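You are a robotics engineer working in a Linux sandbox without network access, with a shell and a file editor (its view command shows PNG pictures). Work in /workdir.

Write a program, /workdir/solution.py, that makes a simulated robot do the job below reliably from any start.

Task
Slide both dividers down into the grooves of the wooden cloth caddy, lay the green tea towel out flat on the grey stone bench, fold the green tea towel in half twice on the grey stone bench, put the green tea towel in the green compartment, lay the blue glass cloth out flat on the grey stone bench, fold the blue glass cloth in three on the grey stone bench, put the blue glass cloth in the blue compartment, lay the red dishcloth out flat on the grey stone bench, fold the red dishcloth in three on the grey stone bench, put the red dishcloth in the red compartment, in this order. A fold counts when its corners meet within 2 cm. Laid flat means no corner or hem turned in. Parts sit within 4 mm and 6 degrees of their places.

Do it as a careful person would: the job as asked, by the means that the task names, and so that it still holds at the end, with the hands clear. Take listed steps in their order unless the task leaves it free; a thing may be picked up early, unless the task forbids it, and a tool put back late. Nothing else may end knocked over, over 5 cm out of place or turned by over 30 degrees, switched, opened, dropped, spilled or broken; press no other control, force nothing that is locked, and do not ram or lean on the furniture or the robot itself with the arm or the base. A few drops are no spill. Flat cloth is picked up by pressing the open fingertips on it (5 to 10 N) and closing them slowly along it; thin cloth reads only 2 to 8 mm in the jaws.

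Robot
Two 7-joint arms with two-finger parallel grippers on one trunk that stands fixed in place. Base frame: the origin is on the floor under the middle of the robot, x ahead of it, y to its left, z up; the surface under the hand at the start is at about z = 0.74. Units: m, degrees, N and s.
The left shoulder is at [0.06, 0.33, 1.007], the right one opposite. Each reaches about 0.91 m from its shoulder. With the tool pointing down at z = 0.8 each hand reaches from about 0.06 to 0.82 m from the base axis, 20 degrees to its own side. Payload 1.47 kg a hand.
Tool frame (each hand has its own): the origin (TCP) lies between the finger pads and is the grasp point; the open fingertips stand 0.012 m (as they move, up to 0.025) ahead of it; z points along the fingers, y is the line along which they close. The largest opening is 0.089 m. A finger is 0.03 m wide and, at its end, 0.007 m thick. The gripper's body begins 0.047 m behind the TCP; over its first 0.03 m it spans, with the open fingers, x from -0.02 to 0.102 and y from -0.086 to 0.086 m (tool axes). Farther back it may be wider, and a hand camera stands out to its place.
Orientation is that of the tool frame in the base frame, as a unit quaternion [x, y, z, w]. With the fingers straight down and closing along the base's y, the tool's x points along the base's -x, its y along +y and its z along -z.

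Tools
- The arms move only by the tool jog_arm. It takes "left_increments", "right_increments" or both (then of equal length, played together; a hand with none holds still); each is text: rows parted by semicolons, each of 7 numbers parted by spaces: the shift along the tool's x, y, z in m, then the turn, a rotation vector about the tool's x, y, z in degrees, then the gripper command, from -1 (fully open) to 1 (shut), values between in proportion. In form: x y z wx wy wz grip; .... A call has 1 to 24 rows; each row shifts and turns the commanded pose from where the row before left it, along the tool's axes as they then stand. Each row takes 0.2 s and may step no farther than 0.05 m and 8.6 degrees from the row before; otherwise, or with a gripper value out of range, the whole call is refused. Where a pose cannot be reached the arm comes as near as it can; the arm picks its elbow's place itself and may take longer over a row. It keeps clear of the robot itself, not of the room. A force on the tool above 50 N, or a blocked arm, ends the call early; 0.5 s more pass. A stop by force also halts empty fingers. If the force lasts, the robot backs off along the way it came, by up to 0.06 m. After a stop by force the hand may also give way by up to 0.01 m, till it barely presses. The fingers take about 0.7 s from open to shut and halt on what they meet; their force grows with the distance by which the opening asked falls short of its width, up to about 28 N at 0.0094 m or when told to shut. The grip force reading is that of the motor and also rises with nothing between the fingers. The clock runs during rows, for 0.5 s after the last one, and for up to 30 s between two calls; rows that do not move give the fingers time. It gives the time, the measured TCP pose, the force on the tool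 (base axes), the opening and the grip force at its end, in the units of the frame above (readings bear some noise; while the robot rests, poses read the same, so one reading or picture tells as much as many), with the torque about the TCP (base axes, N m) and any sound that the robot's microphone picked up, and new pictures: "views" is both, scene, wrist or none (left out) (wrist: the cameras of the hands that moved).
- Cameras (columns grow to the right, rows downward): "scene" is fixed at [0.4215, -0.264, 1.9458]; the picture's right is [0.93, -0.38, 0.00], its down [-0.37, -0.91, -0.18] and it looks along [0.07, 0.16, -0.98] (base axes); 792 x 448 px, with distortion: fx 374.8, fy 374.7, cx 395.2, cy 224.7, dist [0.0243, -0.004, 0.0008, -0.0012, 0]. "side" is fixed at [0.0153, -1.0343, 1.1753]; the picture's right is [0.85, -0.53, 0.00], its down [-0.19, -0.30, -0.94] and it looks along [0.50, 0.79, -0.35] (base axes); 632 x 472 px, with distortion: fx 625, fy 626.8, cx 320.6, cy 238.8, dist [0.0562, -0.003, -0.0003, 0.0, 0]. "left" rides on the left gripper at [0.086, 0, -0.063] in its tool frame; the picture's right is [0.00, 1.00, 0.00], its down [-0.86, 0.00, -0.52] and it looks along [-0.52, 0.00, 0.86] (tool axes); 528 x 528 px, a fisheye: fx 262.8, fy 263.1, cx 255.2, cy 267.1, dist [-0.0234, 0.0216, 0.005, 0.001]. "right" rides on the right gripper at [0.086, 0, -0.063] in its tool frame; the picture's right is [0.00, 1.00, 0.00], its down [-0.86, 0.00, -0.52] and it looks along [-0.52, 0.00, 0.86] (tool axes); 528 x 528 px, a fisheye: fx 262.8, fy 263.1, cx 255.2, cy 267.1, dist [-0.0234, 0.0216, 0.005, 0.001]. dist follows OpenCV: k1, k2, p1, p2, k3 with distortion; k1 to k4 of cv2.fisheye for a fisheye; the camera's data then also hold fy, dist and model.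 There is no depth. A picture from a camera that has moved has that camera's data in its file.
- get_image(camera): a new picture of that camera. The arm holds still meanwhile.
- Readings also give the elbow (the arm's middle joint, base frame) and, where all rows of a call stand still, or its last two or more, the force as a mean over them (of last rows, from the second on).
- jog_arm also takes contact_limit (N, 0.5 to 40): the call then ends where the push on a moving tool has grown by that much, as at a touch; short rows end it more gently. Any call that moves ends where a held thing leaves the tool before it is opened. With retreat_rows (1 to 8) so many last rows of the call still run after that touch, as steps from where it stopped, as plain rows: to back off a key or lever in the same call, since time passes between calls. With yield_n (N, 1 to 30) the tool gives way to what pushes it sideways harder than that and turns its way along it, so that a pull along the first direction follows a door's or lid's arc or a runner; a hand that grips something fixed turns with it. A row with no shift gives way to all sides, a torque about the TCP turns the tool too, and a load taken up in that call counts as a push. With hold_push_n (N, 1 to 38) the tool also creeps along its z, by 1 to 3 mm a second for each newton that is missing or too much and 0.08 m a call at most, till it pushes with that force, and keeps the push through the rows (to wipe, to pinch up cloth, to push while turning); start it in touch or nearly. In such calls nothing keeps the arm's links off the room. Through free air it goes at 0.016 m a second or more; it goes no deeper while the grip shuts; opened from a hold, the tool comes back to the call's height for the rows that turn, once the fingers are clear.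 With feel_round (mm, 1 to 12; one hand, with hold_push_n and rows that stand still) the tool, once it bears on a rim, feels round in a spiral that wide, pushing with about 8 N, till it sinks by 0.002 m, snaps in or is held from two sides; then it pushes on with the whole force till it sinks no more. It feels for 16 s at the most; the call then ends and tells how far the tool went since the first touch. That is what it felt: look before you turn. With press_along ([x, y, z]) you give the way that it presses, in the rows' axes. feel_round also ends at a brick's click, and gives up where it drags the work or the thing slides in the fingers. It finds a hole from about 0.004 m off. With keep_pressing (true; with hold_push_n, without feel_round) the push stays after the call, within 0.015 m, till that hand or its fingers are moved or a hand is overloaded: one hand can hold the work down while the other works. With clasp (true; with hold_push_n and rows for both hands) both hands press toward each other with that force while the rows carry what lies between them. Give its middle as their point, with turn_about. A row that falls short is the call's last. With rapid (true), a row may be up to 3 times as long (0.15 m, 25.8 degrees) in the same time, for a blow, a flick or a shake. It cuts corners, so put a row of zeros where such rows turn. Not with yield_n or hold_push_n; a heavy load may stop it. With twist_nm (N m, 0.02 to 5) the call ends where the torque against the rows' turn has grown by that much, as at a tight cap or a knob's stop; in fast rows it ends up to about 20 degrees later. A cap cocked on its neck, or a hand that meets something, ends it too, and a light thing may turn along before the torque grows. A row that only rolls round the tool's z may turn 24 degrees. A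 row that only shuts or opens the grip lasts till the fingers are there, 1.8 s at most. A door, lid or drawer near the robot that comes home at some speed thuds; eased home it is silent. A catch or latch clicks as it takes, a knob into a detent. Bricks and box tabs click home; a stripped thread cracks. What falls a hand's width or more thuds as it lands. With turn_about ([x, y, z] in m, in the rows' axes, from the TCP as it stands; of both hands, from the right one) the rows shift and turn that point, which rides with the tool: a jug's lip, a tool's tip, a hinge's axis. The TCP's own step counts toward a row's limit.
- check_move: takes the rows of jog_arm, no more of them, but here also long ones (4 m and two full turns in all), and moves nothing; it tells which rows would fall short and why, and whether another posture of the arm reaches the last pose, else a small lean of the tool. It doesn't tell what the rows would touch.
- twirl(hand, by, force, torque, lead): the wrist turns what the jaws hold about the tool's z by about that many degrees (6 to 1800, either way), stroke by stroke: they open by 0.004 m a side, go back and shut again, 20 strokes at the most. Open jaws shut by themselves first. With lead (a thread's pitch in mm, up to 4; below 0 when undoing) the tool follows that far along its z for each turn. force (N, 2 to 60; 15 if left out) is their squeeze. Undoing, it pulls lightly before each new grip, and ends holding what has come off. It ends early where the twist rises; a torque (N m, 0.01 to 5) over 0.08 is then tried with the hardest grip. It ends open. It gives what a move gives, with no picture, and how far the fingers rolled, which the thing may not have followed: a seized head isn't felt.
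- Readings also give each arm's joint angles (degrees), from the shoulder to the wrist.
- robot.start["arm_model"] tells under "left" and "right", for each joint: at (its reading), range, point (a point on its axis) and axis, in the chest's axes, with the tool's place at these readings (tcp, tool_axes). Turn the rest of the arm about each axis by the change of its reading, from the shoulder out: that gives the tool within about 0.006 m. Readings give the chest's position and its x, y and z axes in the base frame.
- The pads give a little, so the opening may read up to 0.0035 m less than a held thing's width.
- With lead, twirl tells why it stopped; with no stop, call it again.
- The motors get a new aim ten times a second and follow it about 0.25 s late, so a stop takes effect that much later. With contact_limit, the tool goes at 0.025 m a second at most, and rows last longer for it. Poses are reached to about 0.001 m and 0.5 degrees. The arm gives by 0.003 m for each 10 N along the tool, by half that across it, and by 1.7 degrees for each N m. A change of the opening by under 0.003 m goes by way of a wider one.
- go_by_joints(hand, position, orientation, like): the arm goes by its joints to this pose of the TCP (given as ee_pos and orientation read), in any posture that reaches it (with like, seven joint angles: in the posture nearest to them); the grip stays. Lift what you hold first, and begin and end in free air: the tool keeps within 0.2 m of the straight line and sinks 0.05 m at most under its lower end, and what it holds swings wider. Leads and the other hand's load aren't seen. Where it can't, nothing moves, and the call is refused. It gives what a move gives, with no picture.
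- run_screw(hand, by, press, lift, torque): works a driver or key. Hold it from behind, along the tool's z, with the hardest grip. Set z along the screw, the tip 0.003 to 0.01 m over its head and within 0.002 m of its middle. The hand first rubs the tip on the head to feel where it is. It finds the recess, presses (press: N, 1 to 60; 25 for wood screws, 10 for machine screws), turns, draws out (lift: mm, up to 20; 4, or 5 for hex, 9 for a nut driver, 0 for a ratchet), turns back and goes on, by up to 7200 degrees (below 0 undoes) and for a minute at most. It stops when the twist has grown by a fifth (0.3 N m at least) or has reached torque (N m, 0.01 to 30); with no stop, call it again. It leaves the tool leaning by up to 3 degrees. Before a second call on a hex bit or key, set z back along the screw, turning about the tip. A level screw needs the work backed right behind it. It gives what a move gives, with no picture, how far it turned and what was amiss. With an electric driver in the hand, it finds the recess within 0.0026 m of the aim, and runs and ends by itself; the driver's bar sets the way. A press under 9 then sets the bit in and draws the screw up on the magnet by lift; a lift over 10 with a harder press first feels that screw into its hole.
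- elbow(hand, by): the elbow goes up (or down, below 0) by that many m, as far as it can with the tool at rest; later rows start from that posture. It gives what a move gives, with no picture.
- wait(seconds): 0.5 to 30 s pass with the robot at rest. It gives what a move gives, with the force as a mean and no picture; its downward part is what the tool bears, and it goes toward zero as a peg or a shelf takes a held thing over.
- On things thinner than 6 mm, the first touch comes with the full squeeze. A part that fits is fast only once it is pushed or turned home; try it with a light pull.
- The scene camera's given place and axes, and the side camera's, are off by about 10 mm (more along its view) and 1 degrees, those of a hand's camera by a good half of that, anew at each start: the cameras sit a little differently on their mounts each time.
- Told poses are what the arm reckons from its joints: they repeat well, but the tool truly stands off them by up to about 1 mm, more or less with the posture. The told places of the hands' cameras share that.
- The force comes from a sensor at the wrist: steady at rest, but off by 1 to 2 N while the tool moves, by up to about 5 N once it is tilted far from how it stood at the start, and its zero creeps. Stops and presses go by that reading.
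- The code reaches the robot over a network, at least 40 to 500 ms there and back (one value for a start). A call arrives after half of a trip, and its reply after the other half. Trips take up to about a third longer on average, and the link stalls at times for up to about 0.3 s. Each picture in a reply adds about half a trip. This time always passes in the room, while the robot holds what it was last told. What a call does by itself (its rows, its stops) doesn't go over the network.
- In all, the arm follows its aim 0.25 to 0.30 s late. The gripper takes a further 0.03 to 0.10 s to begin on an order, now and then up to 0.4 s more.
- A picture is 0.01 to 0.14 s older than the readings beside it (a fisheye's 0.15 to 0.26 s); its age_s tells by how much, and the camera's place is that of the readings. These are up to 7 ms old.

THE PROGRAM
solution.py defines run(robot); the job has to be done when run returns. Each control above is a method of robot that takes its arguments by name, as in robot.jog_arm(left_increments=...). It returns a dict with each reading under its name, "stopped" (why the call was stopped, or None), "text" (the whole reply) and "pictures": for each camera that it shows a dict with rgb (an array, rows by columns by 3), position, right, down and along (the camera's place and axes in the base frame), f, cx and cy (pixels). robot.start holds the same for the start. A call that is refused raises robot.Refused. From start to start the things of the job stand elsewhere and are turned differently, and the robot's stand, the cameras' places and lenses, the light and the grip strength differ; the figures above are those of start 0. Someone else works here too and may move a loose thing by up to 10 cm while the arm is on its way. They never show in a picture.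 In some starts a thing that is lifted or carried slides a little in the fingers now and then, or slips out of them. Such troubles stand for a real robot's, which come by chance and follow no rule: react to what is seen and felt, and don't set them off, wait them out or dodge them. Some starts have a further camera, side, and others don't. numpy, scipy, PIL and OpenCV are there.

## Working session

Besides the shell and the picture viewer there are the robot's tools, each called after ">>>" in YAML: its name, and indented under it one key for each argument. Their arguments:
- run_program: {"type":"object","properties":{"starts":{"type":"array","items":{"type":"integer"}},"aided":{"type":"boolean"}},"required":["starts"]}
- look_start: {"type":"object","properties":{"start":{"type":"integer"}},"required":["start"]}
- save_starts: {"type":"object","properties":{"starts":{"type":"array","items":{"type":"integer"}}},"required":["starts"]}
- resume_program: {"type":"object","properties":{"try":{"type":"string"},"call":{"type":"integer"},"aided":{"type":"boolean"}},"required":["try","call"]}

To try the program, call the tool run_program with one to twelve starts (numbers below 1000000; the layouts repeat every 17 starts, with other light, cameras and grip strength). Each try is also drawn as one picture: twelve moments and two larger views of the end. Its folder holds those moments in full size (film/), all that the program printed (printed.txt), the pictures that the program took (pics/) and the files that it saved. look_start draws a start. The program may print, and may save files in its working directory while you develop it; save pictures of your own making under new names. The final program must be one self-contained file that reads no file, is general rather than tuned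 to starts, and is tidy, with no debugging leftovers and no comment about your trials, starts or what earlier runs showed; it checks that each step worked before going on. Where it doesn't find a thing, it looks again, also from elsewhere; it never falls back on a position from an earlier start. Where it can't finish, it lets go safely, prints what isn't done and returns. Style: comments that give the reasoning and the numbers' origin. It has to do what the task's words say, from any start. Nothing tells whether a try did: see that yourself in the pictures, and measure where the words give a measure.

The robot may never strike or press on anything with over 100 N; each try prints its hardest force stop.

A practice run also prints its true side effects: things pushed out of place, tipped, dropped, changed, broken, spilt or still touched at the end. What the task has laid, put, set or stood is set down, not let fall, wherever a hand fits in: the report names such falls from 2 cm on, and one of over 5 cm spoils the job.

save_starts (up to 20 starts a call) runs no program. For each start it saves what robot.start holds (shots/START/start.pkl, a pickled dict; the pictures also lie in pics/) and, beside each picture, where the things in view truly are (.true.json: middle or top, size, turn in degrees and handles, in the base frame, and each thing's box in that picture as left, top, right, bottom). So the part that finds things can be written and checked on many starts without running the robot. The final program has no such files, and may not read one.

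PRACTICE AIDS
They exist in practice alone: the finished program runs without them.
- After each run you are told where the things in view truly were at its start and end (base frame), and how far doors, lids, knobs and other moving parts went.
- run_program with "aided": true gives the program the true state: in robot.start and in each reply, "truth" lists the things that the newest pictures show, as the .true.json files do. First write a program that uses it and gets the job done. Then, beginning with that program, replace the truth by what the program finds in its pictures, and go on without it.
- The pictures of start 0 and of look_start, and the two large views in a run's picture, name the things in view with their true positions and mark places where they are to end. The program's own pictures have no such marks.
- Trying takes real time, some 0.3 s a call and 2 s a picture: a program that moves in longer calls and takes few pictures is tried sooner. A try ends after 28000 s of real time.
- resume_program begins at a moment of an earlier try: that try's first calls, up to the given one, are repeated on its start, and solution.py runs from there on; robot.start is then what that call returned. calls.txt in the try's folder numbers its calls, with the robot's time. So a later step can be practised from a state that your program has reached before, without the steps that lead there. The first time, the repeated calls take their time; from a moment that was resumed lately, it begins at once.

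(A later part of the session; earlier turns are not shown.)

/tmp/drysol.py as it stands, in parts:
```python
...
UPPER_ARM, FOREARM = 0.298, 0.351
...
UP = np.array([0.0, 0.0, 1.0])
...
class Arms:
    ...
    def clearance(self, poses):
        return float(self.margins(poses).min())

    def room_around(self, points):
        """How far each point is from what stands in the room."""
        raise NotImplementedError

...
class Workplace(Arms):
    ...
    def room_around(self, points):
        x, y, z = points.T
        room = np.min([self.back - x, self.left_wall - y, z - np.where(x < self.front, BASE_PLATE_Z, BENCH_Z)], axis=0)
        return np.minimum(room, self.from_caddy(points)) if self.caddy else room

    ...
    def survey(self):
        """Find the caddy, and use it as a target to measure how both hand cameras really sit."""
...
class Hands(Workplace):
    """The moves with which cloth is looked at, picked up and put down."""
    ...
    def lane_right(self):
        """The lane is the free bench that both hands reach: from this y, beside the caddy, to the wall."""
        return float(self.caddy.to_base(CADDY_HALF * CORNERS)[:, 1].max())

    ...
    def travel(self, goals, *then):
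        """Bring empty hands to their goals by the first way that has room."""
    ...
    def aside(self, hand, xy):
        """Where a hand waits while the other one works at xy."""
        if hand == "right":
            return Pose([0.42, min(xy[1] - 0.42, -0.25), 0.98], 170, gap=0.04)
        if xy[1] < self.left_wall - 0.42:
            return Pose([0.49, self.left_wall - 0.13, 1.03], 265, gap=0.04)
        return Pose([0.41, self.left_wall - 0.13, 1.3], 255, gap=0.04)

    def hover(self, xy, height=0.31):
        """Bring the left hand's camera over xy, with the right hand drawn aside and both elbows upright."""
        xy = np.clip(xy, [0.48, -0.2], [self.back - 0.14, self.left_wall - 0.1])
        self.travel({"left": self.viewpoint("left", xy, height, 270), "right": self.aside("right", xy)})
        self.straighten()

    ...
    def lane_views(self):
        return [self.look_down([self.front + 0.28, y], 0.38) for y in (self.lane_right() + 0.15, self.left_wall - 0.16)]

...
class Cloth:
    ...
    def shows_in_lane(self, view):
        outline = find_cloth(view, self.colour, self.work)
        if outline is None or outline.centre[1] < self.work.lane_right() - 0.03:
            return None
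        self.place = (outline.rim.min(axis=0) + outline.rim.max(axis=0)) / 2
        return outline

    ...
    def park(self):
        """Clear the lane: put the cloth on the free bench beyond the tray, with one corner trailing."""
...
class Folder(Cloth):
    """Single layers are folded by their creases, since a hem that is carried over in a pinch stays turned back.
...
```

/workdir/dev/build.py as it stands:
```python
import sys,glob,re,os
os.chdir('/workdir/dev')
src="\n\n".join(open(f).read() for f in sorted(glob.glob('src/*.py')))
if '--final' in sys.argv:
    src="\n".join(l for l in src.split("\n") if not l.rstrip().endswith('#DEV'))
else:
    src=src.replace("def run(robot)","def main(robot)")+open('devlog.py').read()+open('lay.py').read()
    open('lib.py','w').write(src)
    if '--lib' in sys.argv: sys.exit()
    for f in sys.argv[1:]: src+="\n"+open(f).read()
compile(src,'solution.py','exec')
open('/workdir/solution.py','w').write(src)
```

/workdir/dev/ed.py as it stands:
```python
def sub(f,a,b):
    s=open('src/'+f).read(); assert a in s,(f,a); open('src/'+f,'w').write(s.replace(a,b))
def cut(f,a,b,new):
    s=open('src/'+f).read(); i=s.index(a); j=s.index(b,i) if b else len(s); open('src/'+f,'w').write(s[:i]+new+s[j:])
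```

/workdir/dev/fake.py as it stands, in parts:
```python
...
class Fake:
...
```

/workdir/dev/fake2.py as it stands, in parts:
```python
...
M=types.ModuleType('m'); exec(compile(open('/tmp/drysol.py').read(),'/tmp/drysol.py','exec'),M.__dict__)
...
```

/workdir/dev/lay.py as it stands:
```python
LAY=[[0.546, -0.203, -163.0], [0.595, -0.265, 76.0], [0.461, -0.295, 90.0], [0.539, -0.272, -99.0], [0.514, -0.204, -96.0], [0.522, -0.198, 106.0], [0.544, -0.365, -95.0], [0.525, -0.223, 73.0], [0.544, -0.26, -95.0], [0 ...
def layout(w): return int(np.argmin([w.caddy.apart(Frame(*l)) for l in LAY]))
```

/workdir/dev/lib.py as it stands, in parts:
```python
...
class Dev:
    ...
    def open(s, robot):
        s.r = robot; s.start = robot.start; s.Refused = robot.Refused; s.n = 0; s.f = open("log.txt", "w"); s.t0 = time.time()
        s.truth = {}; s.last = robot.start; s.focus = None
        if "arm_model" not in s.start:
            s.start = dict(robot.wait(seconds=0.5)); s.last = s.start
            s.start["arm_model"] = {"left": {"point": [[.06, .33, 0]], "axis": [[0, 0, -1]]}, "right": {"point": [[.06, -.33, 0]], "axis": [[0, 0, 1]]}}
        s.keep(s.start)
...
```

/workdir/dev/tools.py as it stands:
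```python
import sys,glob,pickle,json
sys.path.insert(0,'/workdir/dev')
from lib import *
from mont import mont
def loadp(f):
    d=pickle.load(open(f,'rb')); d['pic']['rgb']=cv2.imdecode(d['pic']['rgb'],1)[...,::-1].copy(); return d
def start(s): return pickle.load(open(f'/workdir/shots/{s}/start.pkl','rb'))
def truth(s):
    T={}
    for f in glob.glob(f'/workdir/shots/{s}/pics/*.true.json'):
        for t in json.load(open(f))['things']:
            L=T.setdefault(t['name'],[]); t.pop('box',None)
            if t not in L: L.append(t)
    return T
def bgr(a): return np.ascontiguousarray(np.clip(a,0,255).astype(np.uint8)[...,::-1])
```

View /workdir/runs/050_start164/film.png

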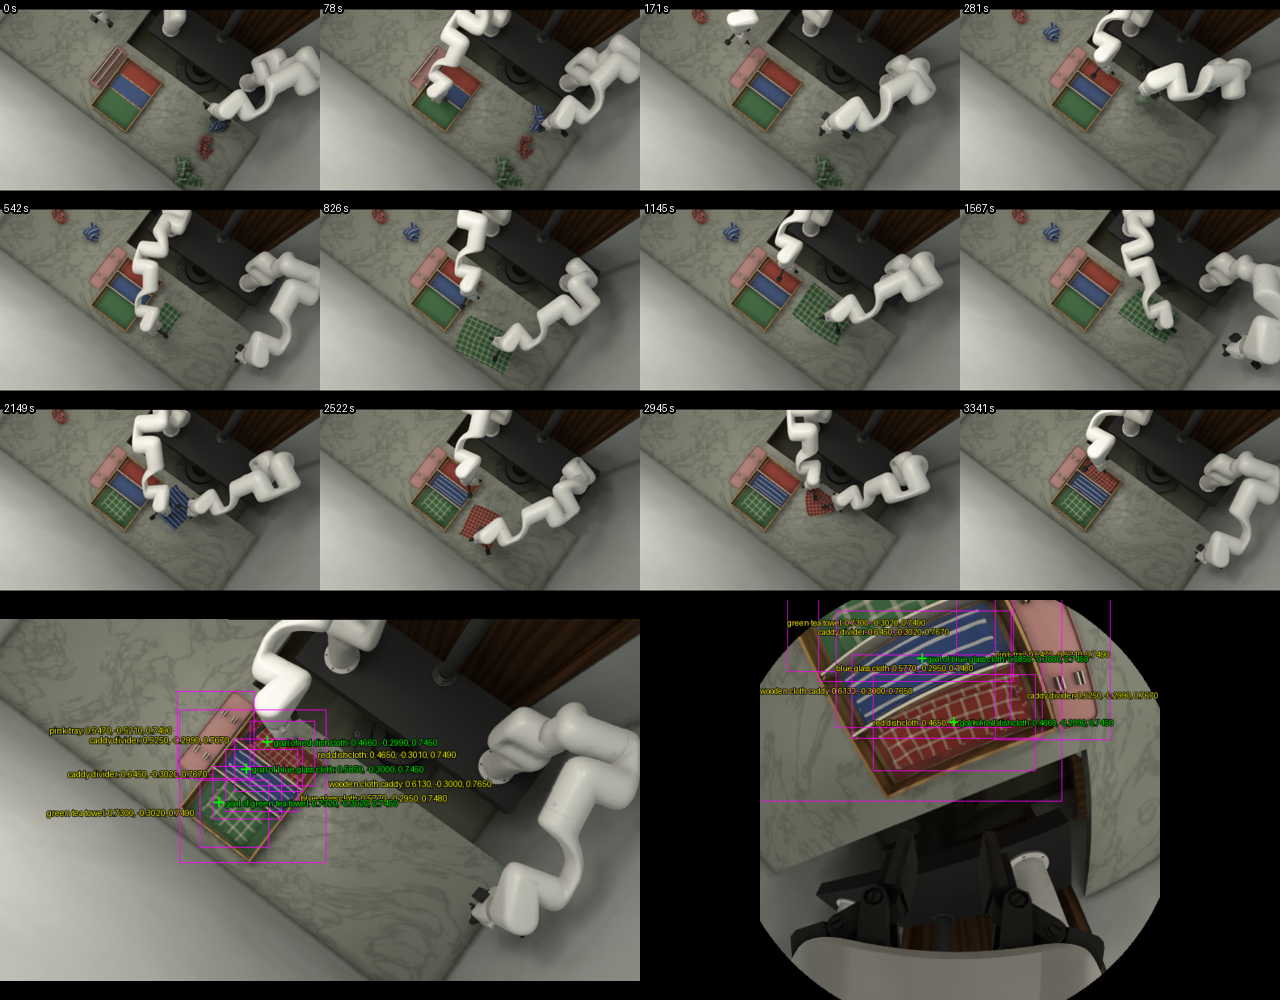

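View /workdir/runs/050_start159/film.png

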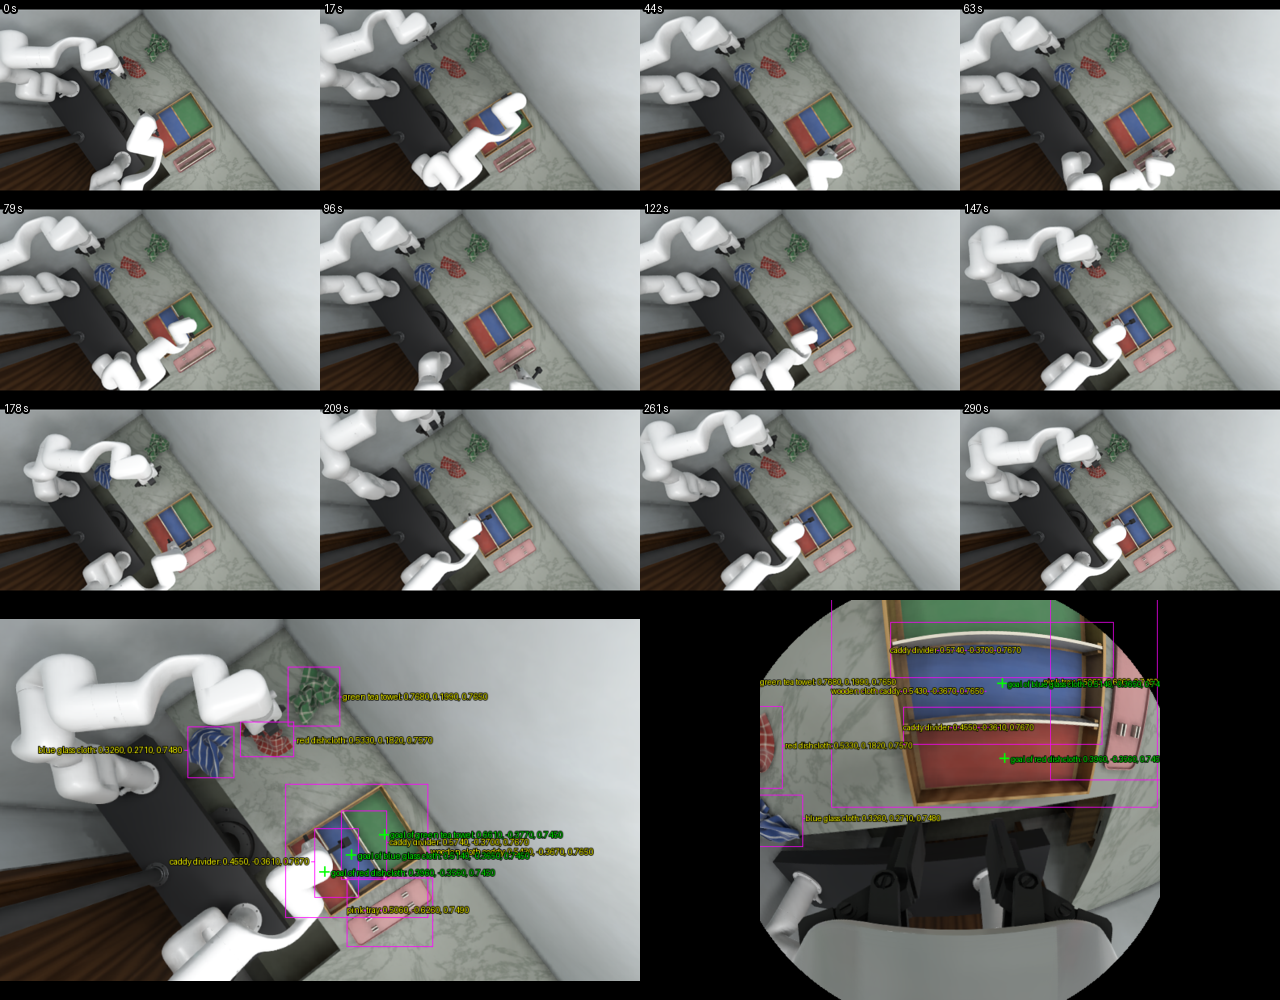

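```bash
cd /workdir/dev; sed -n '1296,1315p;1341,1400p' ../solution.py | cut -c1-160; grep -n -A26 "def take_tip" ../solution.py; grep -n -A24 "def lay_by_one" ../solution.py;  grep -n -A16 "def take_anywhere" ../solution.py; sed -n '62,100p' ../runs/050_start159/calls.txt | tr '\n' ';'; cat fake2.py | cut -c1-200
```

```text
    def straighten(self):
        for hand in HANDS:
            pose = self.pose(hand)
            if norm(self.body(hand, pose)[0][-1] - self.read[hand + "_elbow"]) > 0.035 or abs(self.read[hand + "_joint angles"][2]) > 25:
                self.swing(hand, pose)

    def aside(self, hand, xy):
        """Where a hand waits while the other one works at xy."""
        if hand == "right":
            return Pose([0.42, min(xy[1] - 0.42, -0.25), 0.98], 170, gap=0.04)
        if xy[1] < self.left_wall - 0.42:
            return Pose([0.49, self.left_wall - 0.13, 1.03], 265, gap=0.04)
        return Pose([0.41, self.left_wall - 0.13, 1.3], 255, gap=0.04)

    def hover(self, xy, height=0.31):
        """Bring the left hand's camera over xy, with the right hand drawn aside and both elbows upright."""
        xy = np.clip(xy, [0.48, -0.2], [self.back - 0.14, self.left_wall - 0.1])
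        self.travel({"left": self.viewpoint("left", xy, height, 270), "right": self.aside("right", xy)})
        self.straighten()

        return sorted(options, key=lambda option: option[0])

    def fits(self, hand, pose, in_caddy=False):
        """Whether a hand on the bench keeps off the walls and the caddy."""
        centres, radii = self.body(hand, pose)
        room = np.r_[self.from_caddy(centres[:2]) + in_caddy, self.room_around(centres[2:])]
        return min((room - radii).min(), self.elbow_room(hand, centres)) > 0.004

    def can_land(self, hand, pose, in_caddy=False):
        above = pose.shifted(UP * 0.06)
        return self.reaches(hand, above) and self.fits(hand, pose, in_caddy) and self.fits(hand, above, in_caddy)

    def can_part(self, poses):
        return all(self.clearance(parted(poses, *by)) > 0.004 for by in ((0, 0), (0.06, 0), (0.06, 0.05), (0.06, 0.1)))

    def pair_plan(self, holds, extra_cost=lambda hand, pose: 0.0):
        """(cost, poses) of the cheapest way to take {hand: Hold} with room between the hands, or None."""
        options = {h: sorted(((c + extra_cost(h, p), p) for c, p in self.pinch_poses(h, holds[h])), key=lambda x: x[0])[:20] for h in HANDS}
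        pairs = sorted(((a + b, {"left": p, "right": q}) for a, p in options["left"] for b, q in options["right"]), key=lambda x: x[0])
        return next(((cost, poses) for cost, poses in pairs[:120]
                     if all(self.can_part({h: p.shifted(part * holds[h].stations[-1]) for h, p in poses.items()})
                            for part in (0, 1, 0.3, 0.6))), None)

    def touch_down(self, poses, newtons, rows=4, height=0.06):
        self.travel(*(parted(poses, z, 0) for z in (height, 0.025, 0.012, 0.006)))
        self.press({h: [p.gap] * rows for h, p in poses.items()}, newtons)

    def close_on(self, hands, newtons, still=None):
        """Close the fingers slowly along the cloth that they bear on."""
        gaps = {h: self.asked_gap[h] for h in hands}
        steps = int(min(gaps.values()) / 0.0036)  # steps under 3 mm would go by way of a wider opening
        # Rubbing on the bench can halt the fingers, and they then squeeze only 9.4 mm farther.
        # So the order to shut comes when they are all but there, and again if they still end slack.
        self.press({h: [*np.linspace(gap, 0.004, steps)[1:], 0] for h, gap in gaps.items()}, newtons, still)
        slack = [h for h in hands if self.holds(h) and self.read[h + "_finger_force"] < 15]
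        if slack:
            self.press({h: [self.gap(h) + 0.002, 0] for h in slack}, 3)
        self.gathered.update(gaps)

    def pinch(self, poses, still=None):
        """Press the open fingertips on the cloth and close them, wider each time that they miss."""
        for height, least in ((0.06, FIRM_GAP), (0.025, FIRM_GAP), (0.025, EMPTY_GAP)):
            self.touch_down(poses, 8, height=height)
            self.close_on(poses, 8, still)
            poses = {h: p.opened(p.gap + 0.008) for h, p in poses.items() if self.gap(h) < least}
            if not poses:
                return
            self.set_gap({h: p.gap for h, p in poses.items()})
        raise Trouble("the fingers did not catch the cloth")

    def press(self, gaps, newtons, still=None):
        """Bear on the bench while the fingers go through these openings. With still ({hand: plan direction})
        a hand moves along, so that the cloth stays where it is on that side of it."""
        rows = {}
        for hand in gaps:
            pose = self.pose(hand)
            side = at(still[hand] if still else (0, 0), 0)
            drift = -0.5 * abs(pose.axes[:, 1] @ unit(side)) * pose.axes.T @ side
            rows[hand] = [(drift * change, np.zeros(3), gap) for gap, change in zip(gaps[hand], np.diff([pose.gap, *gaps[hand]]))]
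            rows[hand][-1] = (np.zeros(3), *rows[hand][-1][1:])  # a row without a shift waits for the fingers
1691:    def take_tip(self, hand, tips):
1692-        """Pinch the likeliest corner that this hand reaches; gives the corner's bearing less the hand's yaw."""
1693-        w = self.work
1694-        options = [(0.12 * cost - tip.trust, pose, tip) for tip in tips
1695-                   if tip.xy[0] > w.front + 0.012 and corner_hold(tip).xy[0] > w.front + 0.025
1696-                   for cost, pose in w.pinch_poses(hand, corner_hold(tip, 45))[:1]]
1697-        if not options:
1698-            return None
1699-        _, pose, tip = min(options, key=lambda option: option[0])
1700-        w.travel({OTHER[hand]: w.aside(OTHER[hand], tip.xy)})
1701-        w.pinch({hand: pose})
1702-        return tip.outward - pose.yaw
1703-
1704-    def lay_by_one(self, tips):
1705-        """Hung from any point and drawn across the lane, a cloth trails one of its own corners."""
1706-        w = self.work
1707-        offset = self.take_tip("left", tips)
1708-        if offset is None:
1709-            raise Trouble("no edge of the cloth is within reach")
1710-        length, y = self.diagonal - 0.045, w.lane_middle(0.2)
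1711-        start = np.array([w.front + 0.09, y])
1712-        end = np.array([w.back - 0.08, min(y + 0.7 * length, w.left_wall - 0.13)])
1713-        end = start + unit(end - start) * min(norm(end - start), length + 0.12)
1714-        here = w.pose("left")
1715-        yaw = min(w.yaws("left", (start + end) / 2, bearing(end - start) - offset + 180, 360, -6), key=lambda y: abs(y - here.yaw))
1716-        w.carry({"left": aloft(here.tip[:2] + 0.15 * (start - here.tip[:2]), 0.6 * length, here.yaw + 0.4 * (yaw - here.yaw))},
1717-                {"left": aloft(start, length + 0.04, yaw)})
1704:    def lay_by_one(self, tips):
1705-        """Hung from any point and drawn across the lane, a cloth trails one of its own corners."""
1706-        w = self.work
1707-        offset = self.take_tip("left", tips)
1708-        if offset is None:
1709-            raise Trouble("no edge of the cloth is within reach")
1710-        length, y = self.diagonal - 0.045, w.lane_middle(0.2)
1711-        start = np.array([w.front + 0.09, y])
1712-        end = np.array([w.back - 0.08, min(y + 0.7 * length, w.left_wall - 0.13)])
1713-        end = start + unit(end - start) * min(norm(end - start), length + 0.12)
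1714-        here = w.pose("left")
1715-        yaw = min(w.yaws("left", (start + end) / 2, bearing(end - start) - offset + 180, 360, -6), key=lambda y: abs(y - here.yaw))
1716-        w.carry({"left": aloft(here.tip[:2] + 0.15 * (start - here.tip[:2]), 0.6 * length, here.yaw + 0.4 * (yaw - here.yaw))},
1717-                {"left": aloft(start, length + 0.04, yaw)})
1718-        w.check_hold(["left"])
1719-        self.place = (start + end) / 2
1720-        w.trail(lambda xy, height: {"left": aloft(xy, height, yaw)}, length, start, end)
1721-        self.held = []
1722-        w.let_go(["left"])
1723-
1724-    def lay_by_two(self, outline, turn_over, shun):
1725-        """Hang the cloth between both hands, draw it taut and lay it down. Tells whether two tips lent themselves to it."""
1726-        w = self.work
1727-        tips = [t for t in outline.tips if t.xy[0] > w.front + 0.008 and corner_hold(t).xy[0] > w.front + 0.022]
1728-        pairs = []
1835:    def take_anywhere(self, points):
1836-        """Pinch a cloth that lies on or in something: at one of its points, with a free floor beneath."""
1837-        w = self.work
1838-        if len(points) < 50:
1839-            raise Trouble("the cloth is nowhere on the bench")
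1840-        merit = np.minimum(w.free_floor(points), 0.045) - 0.1 * np.linalg.norm(points - points.mean(axis=0), axis=1)
1841-        for spot in points[np.argsort(-merit)[:400:20]]:
1842-            floor = BENCH_Z if w.from_caddy(at(spot, 0)[None])[0] > 0 else CADDY_FLOOR
1843-            for _, pose in w.pinch_poses("right", Hold(spot, w.caddy.yaw + 90, 0.04, 45, floor))[:1]:
1844-                return w.pinch({"right": pose})
1845-        raise Trouble("the cloth lies out of reach")
1846-
1847-    def in_compartment(self):
1848-        """The cloth's white lines over the floor of its own colour, as points in the caddy's axes, and their waviness."""
1849-        w = self.work
1850-        middle, width = COMPARTMENTS[self.colour]
1851-        for _ in range(3):
62 109.7 s jog_arm;63 110.6 s jog_arm;64 112.0 s jog_arm;65 114.7 s jog_arm;66 117.4 s jog_arm;67 120.1 s jog_arm;68 122.4 s jog_arm;69 123.5 s jog_arm;70 124.6 s jog_arm;71 126.1 s jog_arm;72 126.5 s get_image;73 129.4 s jog_arm;74 130.7 s jog_arm;75 132.1 s jog_arm;76 133.6 s jog_arm;77 135.0 s jog_arm;78 135.4 s get_image;79 138.9 s jog_arm;80 139.2 s get_image;81 141.7 s jog_arm;82 142.9 s jog_arm;83 143.2 s get_image;84 147.2 s jog_arm;85 149.8 s jog_arm;86 150.1 s get_image;87 153.6 s jog_arm;88 154.0 s get_image;89 156.4 s jog_arm;90 157.7 s jog_arm;91 158.1 s get_image;92 161.9 s jog_arm;93 164.0 s jog_arm;94 164.4 s get_image;95 167.9 s jog_arm;96 168.3 s get_image;97 169.8 s jog_arm;98 171.7 s jog_arm;99 172.1 s get_image;100 176.2 s jog_arm;"""dry run with made-up cloth shapes: python3 fake2.py LAYOUT"""
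import sys,os,types,time,numpy as np,cv2
from fake import Fake
import tools
L=int(sys.argv[1]); T=tools.truth(L); g=lambda t:list(t.get('centre') or t.get('middle') or t.get('top'))[:2]
os.makedirs(f'/tmp/fk{L}',exist_ok=True); os.chdir(f'/tmp/fk{L}'); time.sleep=lambda t:0
M=types.ModuleType('m'); exec(compile(open('/tmp/drysol.py').read(),'/tmp/drysol.py','exec'),M.__dict__)
M.Folder.reject=lambda s,why:None
WALL=dict(zip(range(17),[.544,.544,.544,.544,.594,.594,.494,.544,.544,.544,.544,.494,.494,.594,.494,.494,.544]))
def survey(w):
    c=T['wooden cloth caddy'][0]; w.caddy=M.Frame(*g(c),c[[x for x in c if 'turn' in x or 'yaw' in x][0]]); f=g(T['grey stone bench'][0])[0]-.282
    for h in M.HANDS: w.swing(h,w.rest(h))
    w.front,w.back,w.left_wall=f+.003,f+.554,WALL[L]-.008
M.Workplace.survey=survey
class V:
    def __init__(s,poly,col): s.poly,s.col,s.position=np.array(poly),col,np.array([.5,.2,1.1])
    def sees(s,p): return np.ones(p.shape[:-1],bool)
    def sample(s,p):
        im=np.full(p.shape,120,np.uint8); cv2.fillPoly(im,[np.round((s.poly-p[0,0,:2])*1000).astype(np.int32)[:,::-1].copy()],s.col); return im.astype(np.float32)
def rect(c,a,b,yaw): return M.Frame(*c,yaw).to_base(M.CORNERS*[a/2,b/2])
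rng=np.random.default_rng(int(sys.argv[2]) if len(sys.argv)>2 else 0)
def see(c):
    w=c.work
    if c.place is None: c.place=np.array([.5,.3])
    w.look_down(c.place,.31); fr=sys._getframe(1); caller=fr.f_code.co_name; v=fr.f_locals
    c.k=getattr(c,'k',-1)+1 if caller in('lay_flat','park','sweep_out') else 0
    if caller in('lay_flat','park','sweep_out'):
        if c.k==0: P=np.array(g([v for k,v in T.items() if k.startswith(c.colour) and 'comp' not in k][0][0]))+[[-.06,-.07],[.05,-.03],[.06,.03],[0,.06],[-.05,.03]]
        elif c.k==1: P=c.place+np.array([[-.14,-.08],[0,-.11],[.14,.07],[-.08,.07]])
        else:
            P=rect(c.place,c.short,c.long,rng.uniform(-15,15) if c.k<4 else rng.uniform(-90,90))
            if c.k<4: P=np.roll(P,rng.integers(4),axis=0); P=np.vstack([P[0]+.03*M.unit(P[3]-P[0]),P[0]+.03*M.unit(P[1]-P[0]),P[1:]])
    elif caller=='square_up': P=rect(c.place,c.short,c.long,3)
    elif caller=='push': P=rect(c.place,v['length'],v['width'],v['frame'].yaw+v['part']*v['turn'])
    else: P=rect(c.place,v['length'],v['width'],rng.uniform(-3,3)+90*(v['length']>.2))
    if len(P)==4 and np.ptp(P,axis=0).min()>.2 and caller!='square_up': P=P+np.outer(P[:,0]-P[:,0].mean(),[0,rng.choice([-.05,.05])])
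    o=M.Outline(V(P,{'red':(160,50,50),'green':(50,130,60),'blue':(50,70,160)}[c.colour]),c.colour,np.array(P),lambda g:True); c.place=o.centre; return o
def clear_lane(w,c,others):
    w.lane_views()
    if not hasattr(c,'k'): [o.park() for o in others]
    else: c.fetch(); c.k=0
M.clear_lane=clear_lane
def fc(v,col,w,anywhere=False):
    if anywhere or sys._getframe(1).f_code.co_name!='halve_again': return None
    P=rect([w.front+.18,w.pose('right').p[1]],.36,.135,0); return M.Outline(V(P,(50,130,60)),col,np.array(P),lambda g:True)
M.find_cloth=fc; M.waviness=lambda *a:5.
def inc(c):
    c.work.look_right(c.work.caddy.to_base([0,M.COMPARTMENTS[c.colour][0]]),.27); return rng.uniform(-.5,.5,size=(400,2))*([.19,.13] if c.colour=='green' else [.24,.08])+[0,M.COMPARTMENTS[c.colour][0]
M.Cloth.in_compartment=lambda s:(inc(s),5.0)
M.Dividers.set_both=lambda s:None
M.Dev.stowed=lambda s,c,x:s.log("RESULT stowed",s.picks)
M.Dev.snaps=False; M.Hands.overhang=lambda *a:.025
M.Cloth.see=see
M.Dev.cloth=lambda s,c:{'own_corners':[[.3,0,.74],[.55,0,.74],[.55,.3,.74],[.3,.3,.74]],'lies_open':0}
F=Fake(9,34+L%9); F.start=tools.start(L); F.r.update({k:v for k,v in F.start.items() if k!='pictures'}); F.r['text']=''; F.n=200
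M.run(F)
```

```bash
cd /workdir/dev && cp ../solution.py /tmp/drysol.py && cat fake.py | cut -c1-170 | head -60; grep -n -A22 "def check_way" ../solution.py; grep -n -A20 "def clearance" ../solution.py; grep -n -A10 "def elbow_room\|def room_around\|def look(" ../solution.py; ls ../runs/050_start159/pics | grep png | head -24 | tr '\n' ' '; cat ../runs/050_start159/pics/175_left.json | tr -d ' \n'; echo; head -14 fake2.py > t159.py; cat >> t159.py <<'EOF'
for wall in (.49,.48,.47,.46,.45,.43):
    F=Fake(9,34+L%9); F.start=tools.start(L); F.r.update({k:v for k,v in F.start.items() if k!='pictures'}); F.r['text']=''; F.n=200
    w=M.Hands(F); w.survey(); w.left_wall=wall
    try:
        w.hover([w.front+.28,w.lane_right()+.15],.38); w.hover([w.front+.28,wall-.16],.38); w.hover([.533,.19],.31)
        a=w.aside('left',[.53,.19]); print(wall,'clear',round(w.clearance({'left':a}),3),round(w.clearance({'left':w.aside('left',[.5,-.1])}),3), end=' ')
        w.travel({'left':a}); print('ok')
    except M.Trouble as e: print(e)
EOF
timeout 40 python3 t159.py 6
```

```text
"""kinematic stand-in to catch python errors: python3 fake.py RUN START  (replays pictures of a real try in order, then repeats the last one per camera)"""
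import sys,glob,pickle,os,cv2,numpy as np,runpy,json
from scipy.spatial.transform import Rotation as Ro
class Refused(Exception): pass
class Fake:
    Refused=Refused; least=0.003
    def __init__(s,run,st):
        d=f'/workdir/runs/{int(run):03d}_start{st}'
        s.start=pickle.load(open(f'/workdir/shots/{int(st)%17}/start.pkl','rb')); s.r={k:v for k,v in s.start.items() if k not in('pictures',)}; s.r['text']=''; s.r['stop
        s.q={c:[f for f in sorted(glob.glob(d+f'/p*_{c}.pkl')) if 'p0000' not in f or c=='scene'] for c in('left','right','scene')}
        s.first={c:v[0] for c,v in s.q.items()}; s.n=0
    def get_image(s,camera):
        f=s.q[camera].pop(0) if s.q[camera] else s.first[camera]
        d=pickle.load(open(f,'rb')); d['pic']['rgb']=cv2.imdecode(d['pic']['rgb'],1)[...,::-1].copy()
        return {'pictures':{camera:d['pic']},'truth':[t for v in d['truth'].values() for t in v],'text':'','stopped':None}
    def put(s,h,p,R,q7=None):
        sh=np.array([.06,.33 if h=='left' else -.33]); sg=s.start['arm_model'][h]['axis'][0][2]
        z=R[:,2]; ax=np.cross([0,0,-1],z); n=np.linalg.norm(ax); R0=Ro.from_rotvec(ax/max(n,1e-9)*np.arctan2(n,-z[2])).as_matrix().T@R
        v=sg*(np.degrees(np.arctan2(*(p[:2]-sh)[::-1]))+180-np.degrees(np.arctan2(-R0[1,0],-R0[0,0])))
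        J=list(s.r[h+'_joint angles']); ref=J[6] if q7 is None else q7; J[6]=ref+(v-ref+180)%360-180
        if abs(J[6])>175: print('joint7',h,J[6])
        s.r.update({h+'_ee_pos':p.round(4).tolist(),h+'_orientation':Ro.from_matrix(R).as_quat().tolist(),h+'_joint angles':J})
    def go_by_joints(s,hand,position,orientation,like): s.put(hand,np.array(position),Ro.from_quat(orientation).as_matrix(),like[6]); return dict(s.r)
    def elbow(s,hand,by): return dict(s.r)
    def wait(s,seconds): return dict(s.r)
    def jog_arm(s,**kw):
        s.n+=1; assert s.n<1500
        for h in('left','right'):
            if h+'_increments' in kw:
                p=np.array(s.r[h+'_ee_pos']); R=Ro.from_quat(s.r[h+'_orientation']).as_matrix(); rows=kw[h+'_increments'].split(';'); assert len(rows)<=24
                for row in rows:
                    v=np.array(row.split(),float); k=3 if kw.get('rapid') else 1; assert np.linalg.norm(v[:3])<=.05*k and np.linalg.norm(v[3:6])<=8.6*k,v
                    p=p+R@v[:3]; R=R@Ro.from_rotvec(v[3:6],degrees=True).as_matrix(); s.put(h,p,R)
                s.r[h+'_finger_gap']=max(s.least,(1-v[6])*.0445)
        return dict(s.r)
if __name__=='__main__':
    os.makedirs('/tmp/fk',exist_ok=True); os.chdir('/tmp/fk'); os.system('rm -f /tmp/fk/*')
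    import time; time.sleep=lambda t:0
    runpy.run_path('/workdir/solution.py')['run'](Fake(*sys.argv[1:3]))
231:    def check_way(self, track):
232-        """The robot's own guard knows neither the room nor the cameras on the hands."""
233-        least = min(0.0, self.clearance(track[0]) - 0.003)
234-        if any(self.clearance(poses) < least for poses in track[1:]):
235-            raise NoRoom("there is no room for that move")
236-
237-    def reaches(self, hand, pose):
238-        return 0.21 < self.stretch(hand, pose) < 0.632
239-
240-    def within_reach(self, hand, pose):
241-        """The pose, leaning outward about the fingertips no more than the arm needs."""
242-        outward = heading(self.middle_yaw(hand, pose.p) - 180)
243-        for degrees in range(0, 56, 2):
244-            option = tip_pose(pose.tip, pose.yaw, pose.lean + outward * degrees, pose.gap)
245-            if self.stretch(hand, option) < 0.625:
246-                break
247-        return option
248-
249-    def play(self, rows, **options):
250-        """rows: for each hand a list of (shift, turn, opening) in tool axes."""
251-        text = {h + "_increments": "; ".join(
252-            " ".join(f"{v:.5f}" for v in (*shift, *turn, np.clip(1 - 2 * gap / FULL_GAP, -1, 1)))
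253-            for shift, turn, gap in rows[h]) for h in rows}
214:    def clearance(self, poses):
215-        return float(self.margins(poses).min())
216-
217-    def room_around(self, points):
218-        """How far each point is from what stands in the room."""
219-        raise NotImplementedError
220-
221-    def mind_elbow(self):
222-        """Straight moves let the left elbow wander toward the wall, by up to 10 mm a row. Near the
223-        wall it is raised upright again. Tells how many rows may pass before the next such check."""
224-        def spare():
225-            return self.room_around(np.array([self.read["left_elbow"]]))[0] - 0.135
226-
227-        if spare() < 0.05 and self.read["left_elbow"][1] - self.body("left", self.pose("left"))[0][-1, 1] > 0.015:
228-            self.read = self.robot.elbow(hand="left", by=0.08)
229-        return int(np.clip(spare() / 0.01, 3, 24))
230-
231-    def check_way(self, track):
232-        """The robot's own guard knows neither the room nor the cameras on the hands."""
233-        least = min(0.0, self.clearance(track[0]) - 0.003)
234-        if any(self.clearance(poses) < least for poses in track[1:]):
206:    def elbow_room(self, hand, body):
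207-        """The elbow has its housing on one side, out to 0.115 m, and it wanders. Once the upper arm
208-        tips back past the vertical, the elbow gives way sideways rather than backward."""
209-        wrist, elbow, shoulder = body[-5], body[-1], self.shoulder[hand]
210-        back = max((elbow - shoulder)[:2] @ heading(self.middle_yaw(hand, wrist)), 0)
211-        sideways = shoulder + [0, SIDE[hand] * 1.2 * back, UPPER_ARM]
212-        return float((self.room_around(np.array([elbow, sideways])) - [0.152, 0.12]).min())
213-
214-    def clearance(self, poses):
215-        return float(self.margins(poses).min())
216-
217:    def room_around(self, points):
218-        """How far each point is from what stands in the room."""
219-        raise NotImplementedError
220-
221-    def mind_elbow(self):
222-        """Straight moves let the left elbow wander toward the wall, by up to 10 mm a row. Near the
223-        wall it is raised upright again. Tells how many rows may pass before the next such check."""
224-        def spare():
225-            return self.room_around(np.array([self.read["left_elbow"]]))[0] - 0.135
226-
227-        if spare() < 0.05 and self.read["left_elbow"][1] - self.body("left", self.pose("left"))[0][-1, 1] > 0.015:
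--
874:    def room_around(self, points):
875-        x, y, z = points.T
876-        room = np.min([self.back - x, self.left_wall - y, z - np.where(x < self.front, BASE_PLATE_Z, BENCH_Z)], axis=0)
877-        return np.minimum(room, self.from_caddy(points)) if self.caddy else room
878-
879-    def from_caddy(self, points):
880-        beyond = np.column_stack([np.abs(self.caddy.to_own(points)) - CADDY_HALF, points[:, 2] - CADDY_RIM])
881-        return np.linalg.norm(np.maximum(beyond, 0), axis=1)
882-
883-    def free_floor(self, xy, z=BENCH_Z):
884-        """How far each plan position is from the caddy's walls and dividers, the bench's edge and, low down, the tray."""
--
897:    def look(self, camera):
898-        return View(self.picture(camera), self.mount[camera])
899-
900-    def viewpoint(self, hand, xy, height, yaw):
901-        """A pose that shows xy on the bench in the middle of the picture's free part. That lies about
902-        8 degrees ahead of the plumb line of the camera, which sits 0.086 m behind the fingers."""
903-        ahead = 0.086 - 0.14 * (height + 0.063)
904-        return self.within_reach(hand, Pose(at(xy + ahead * heading(yaw), BENCH_Z + height), yaw, gap=FULL_GAP))
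905-
906-    def rest(self, hand):
907-        """Out of the other hand's way, with the camera turned outward."""
000_left.png 000_right.png 000_scene.png 000_side.png 004_left.png 006_left.png 009_right.png 011_right.png 014_right.png 016_right.png 019_right.png 021_right.png 026_left.png 028_left.png 032_right.png 035_right.png 039_right.png 041_right.png 043_right.png 051_right.png 066_right.png 068_right.png 071_right.png 079_right.png 
0.49 clear 0.006 0.007 ok
0.48 clear -0.003 -0.002 the hands find no way there
the hands find no way there
the hands find no way there
the hands find no way there
the hands find no way there
cat: ../runs/050_start159/pics/175_left.json: No such file or directory
```

```bash
cd /workdir/dev && python3 - <<'EOF'
from ed import sub
sub('a_motion.py','''        return float((self.room_around(np.array([elbow, sideways])) - [0.152, 0.12]).min())''',
'''        *rooms, upright = self.room_around(np.array([elbow, sideways, shoulder + UP * UPPER_ARM]))
        # An upright elbow has to pass. Beside a close wall it gives up to 12 of its 37 mm for wandering.
        return float(min(rooms[0] - 0.152, rooms[1] - 0.12) + np.clip(0.156 - upright, 0, 0.012))''')
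EOF
python3 build.py --final; cp ../solution.py final_solution.py; cp ../solution.py /tmp/drysol.py
sed -i 's/(.49,.48,.47,.46,.45,.43)/(.54,.49,.48,.475)/' t159.py; timeout 30 python3 t159.py 6
sed 's/WALL\[L\]-.008/WALL[L]-.016/' fake3.py > fake4.py
(OMP_NUM_THREADS=1 timeout 45 python3 fake4.py 6 2>&1| tail -4) & (OMP_NUM_THREADS=1 timeout 45 python3 fake3.py 0 2>&1| tail -4); wait
cat >> ../solution.py <<'EOF'


def run(robot):
    global TIME_LIMIT
    TIME_LIMIT = 150
    work = Hands(robot)
    work.survey()
    print("left wall", work.left_wall)
    red = Folder(work, "red", -1.0)
    any(red.shows_in_lane(view) for view in work.lane_views())
    red.park()
    print("red parked")
    raise SystemError("deliberate end of a partial test")
EOF
```

```text
0.54 clear 0.023 0.02 ok
0.49 clear 0.006 0.007 ok
0.48 clear 0.003 0.004 ok
0.475 clear 0.003 0.004 ok
Done.
Done.
```

>>> run_program:
  starts: [159]
  aided: true

```text
start 159: the program crashed; ended at 100 s after 52 calls; force stops 0; side effects: none; picture: runs/051_start159/film.png
truly, at the start (base frame, m): wooden cloth caddy middle [0.544, -0.365, 0.765], turned -95.0 degrees; caddy divider middle [0.508, -0.602, 0.766], turned -5.0 degrees; caddy divider middle [0.504, -0.646, 0.766], turned -5.0 degrees; green tea towel middle [0.768, 0.199, 0.765], its own corners [[0.683, 0.252, 0.741], [0.722, 0.14, 0.741], [0.815, 0.123, 0.823], [0.811, 0.316, 0.747]], 22% lying open; grey stone bench top [0.562, -0.45, 0.74], turned -90.0 degrees; green compartment top [0.662, -0.375, 0.745], turned -95.0 degrees; blue glass cloth middle [0.326, 0.271, 0.748], its own corners [[0.412, 0.311, 0.753], [0.428, 0.25, 0.761], [0.278, 0.172, 0.741], [0.223, 0.301, 0.682]], 37% lying open;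 blue compartment top [0.515, -0.363, 0.745], turned -95.0 degrees; red dishcloth middle [0.533, 0.182, 0.757], its own corners [[0.525, 0.192, 0.741], [0.592, 0.088, 0.744], [0.539, 0.206, 0.777], [0.531, 0.306, 0.741]], 35% lying open; red compartment top [0.396, -0.353, 0.745], turned -95.0 degrees
truly, at the end (base frame, m): wooden cloth caddy middle [0.544, -0.365, 0.765], turned -95.0 degrees; caddy divider middle [0.508, -0.602, 0.766], turned -5.0 degrees; caddy divider middle [0.504, -0.646, 0.766], turned -5.0 degrees; green tea towel middle [0.768, 0.199, 0.765], its own corners [[0.683, 0.252, 0.741], [0.722, 0.14, 0.741], [0.815, 0.123, 0.823], [0.811, 0.316, 0.747]], 22% lying open; grey stone bench top [0.562, -0.45, 0.74], turned -90.0 degrees; green compartment top [0.662, -0.375, 0.745], turned -95.0 degrees; blue glass cloth middle [0.326, 0.271, 0.748], its own corners [[0.412, 0.311, 0.753], [0.428, 0.25, 0.761], [0.278, 0.172, 0.741], [0.223, 0.301, 0.682]], 37% lying open; blue compartment top [0.515, -0.363, 0.745], turned -95.0 degrees; red dishcloth middle [0.372, -0.977, 0.75], its own corners [[0.411, -1.008, 0.741], [0.427, -1.015, 0.75], [0.415, -1.027, 0.741], [0.449, -0.973, 0.741]], 29% lying open; red compartment top [0.396, -0.353, 0.745], turned -95.0 degrees; pink tray middle [0.506, -0.624, 0.749], turned -95.0 degrees
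left wall 0.48200000000000054
red parked
Traceback (most recent call last):
  File "solution.py", line 2191, in run
    raise SystemError("deliberate end of a partial test")
SystemError: deliberate end of a partial test
```

```bash
cd /workdir/dev && python3 build.py --final && cmp ../solution.py final_solution.py && diff final_batch_solution.py ../solution.py; grep -c "def run(robot)" ../solution.py; grep -n "DEV\|SystemError\|truth" ../solution.py; tail -16 ../solution.py; python3 -c "
import runpy; print(runpy.run_path('/workdir/solution.py')['run'])
from PIL import Image, ImageDraw
out=Image.new('RGB',(1600,800))
for i,s in enumerate((156,157,160,162,163,164,165,167)):
    im=Image.open(f'/workdir/runs/050_start{s}/film.png').convert('RGB').crop((760,600,1160,1000)); ImageDraw.Draw(im).text((5,380),str(s),fill='white'); out.paste(im,(i%4*400,i//4*400))
out.save('/workdir/dev/ends050.png')"
```

```text
212c212,214
<         return float((self.room_around(np.array([elbow, sideways])) - [0.152, 0.12]).min())
---
>         *rooms, upright = self.room_around(np.array([elbow, sideways, shoulder + UP * UPPER_ARM]))
>         # An upright elbow has to pass. Beside a close wall it gives up to 12 of its 37 mm for wandering.
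>         return float(min(rooms[0] - 0.152, rooms[1] - 0.12) + np.clip(0.156 - upright, 0, 0.012))
1550c1552
< TIME_LIMIT = 8800  # s of real time; a try is cut off at 28000, and the hands shall be clear before that
---
> TIME_LIMIT = 26000  # s of real time; a try is cut off at 28000, and the hands shall be clear before that
1


def run(robot):
    work = Hands(robot)
    cloths = [Folder(work, colour, parking) for colour, parking in (("green", -0.8), ("blue", -0.8), ("red", -1.0))]
    steps = {"finding the caddy": work.survey, "setting the dividers": Dividers(work).set_both}
    for i, cloth in enumerate(cloths):
        steps[f"folding and stowing the {cloth.colour} cloth"] = lambda i=i: put_away(work, cloths[i], cloths[i + 1:])
    for i, step in enumerate(steps.values()):
        trouble = attempt(work, step)
        if trouble:
            print(f"Not done: {', '.join(list(steps)[i:])} ({trouble}).")
            break
    else:
        print("Done.")
    withdraw(work)
<function run at 0x7fb76c5898a0>
```

View /workdir/dev/ends050.png

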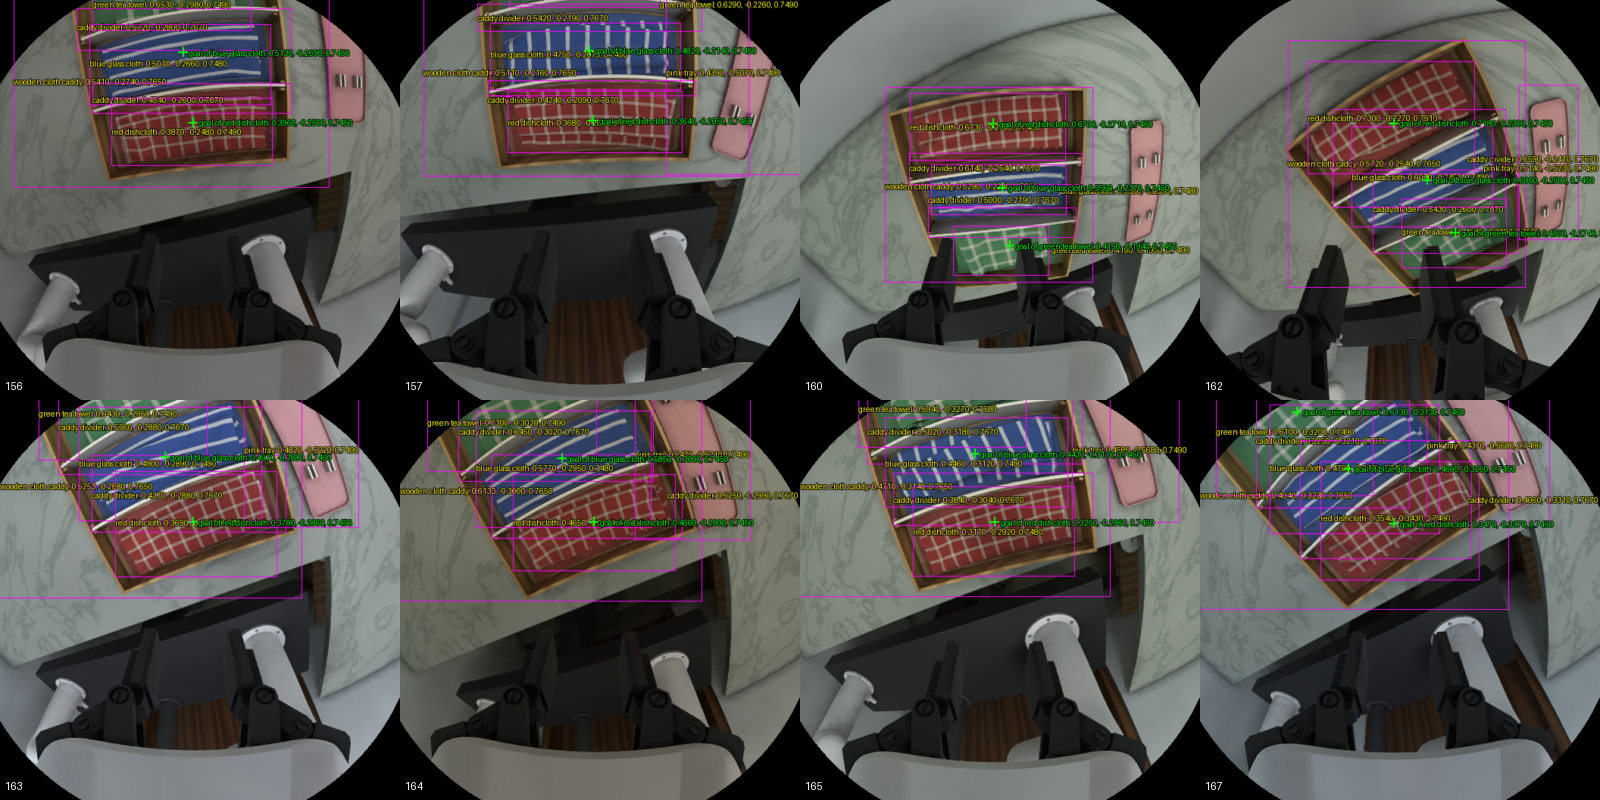

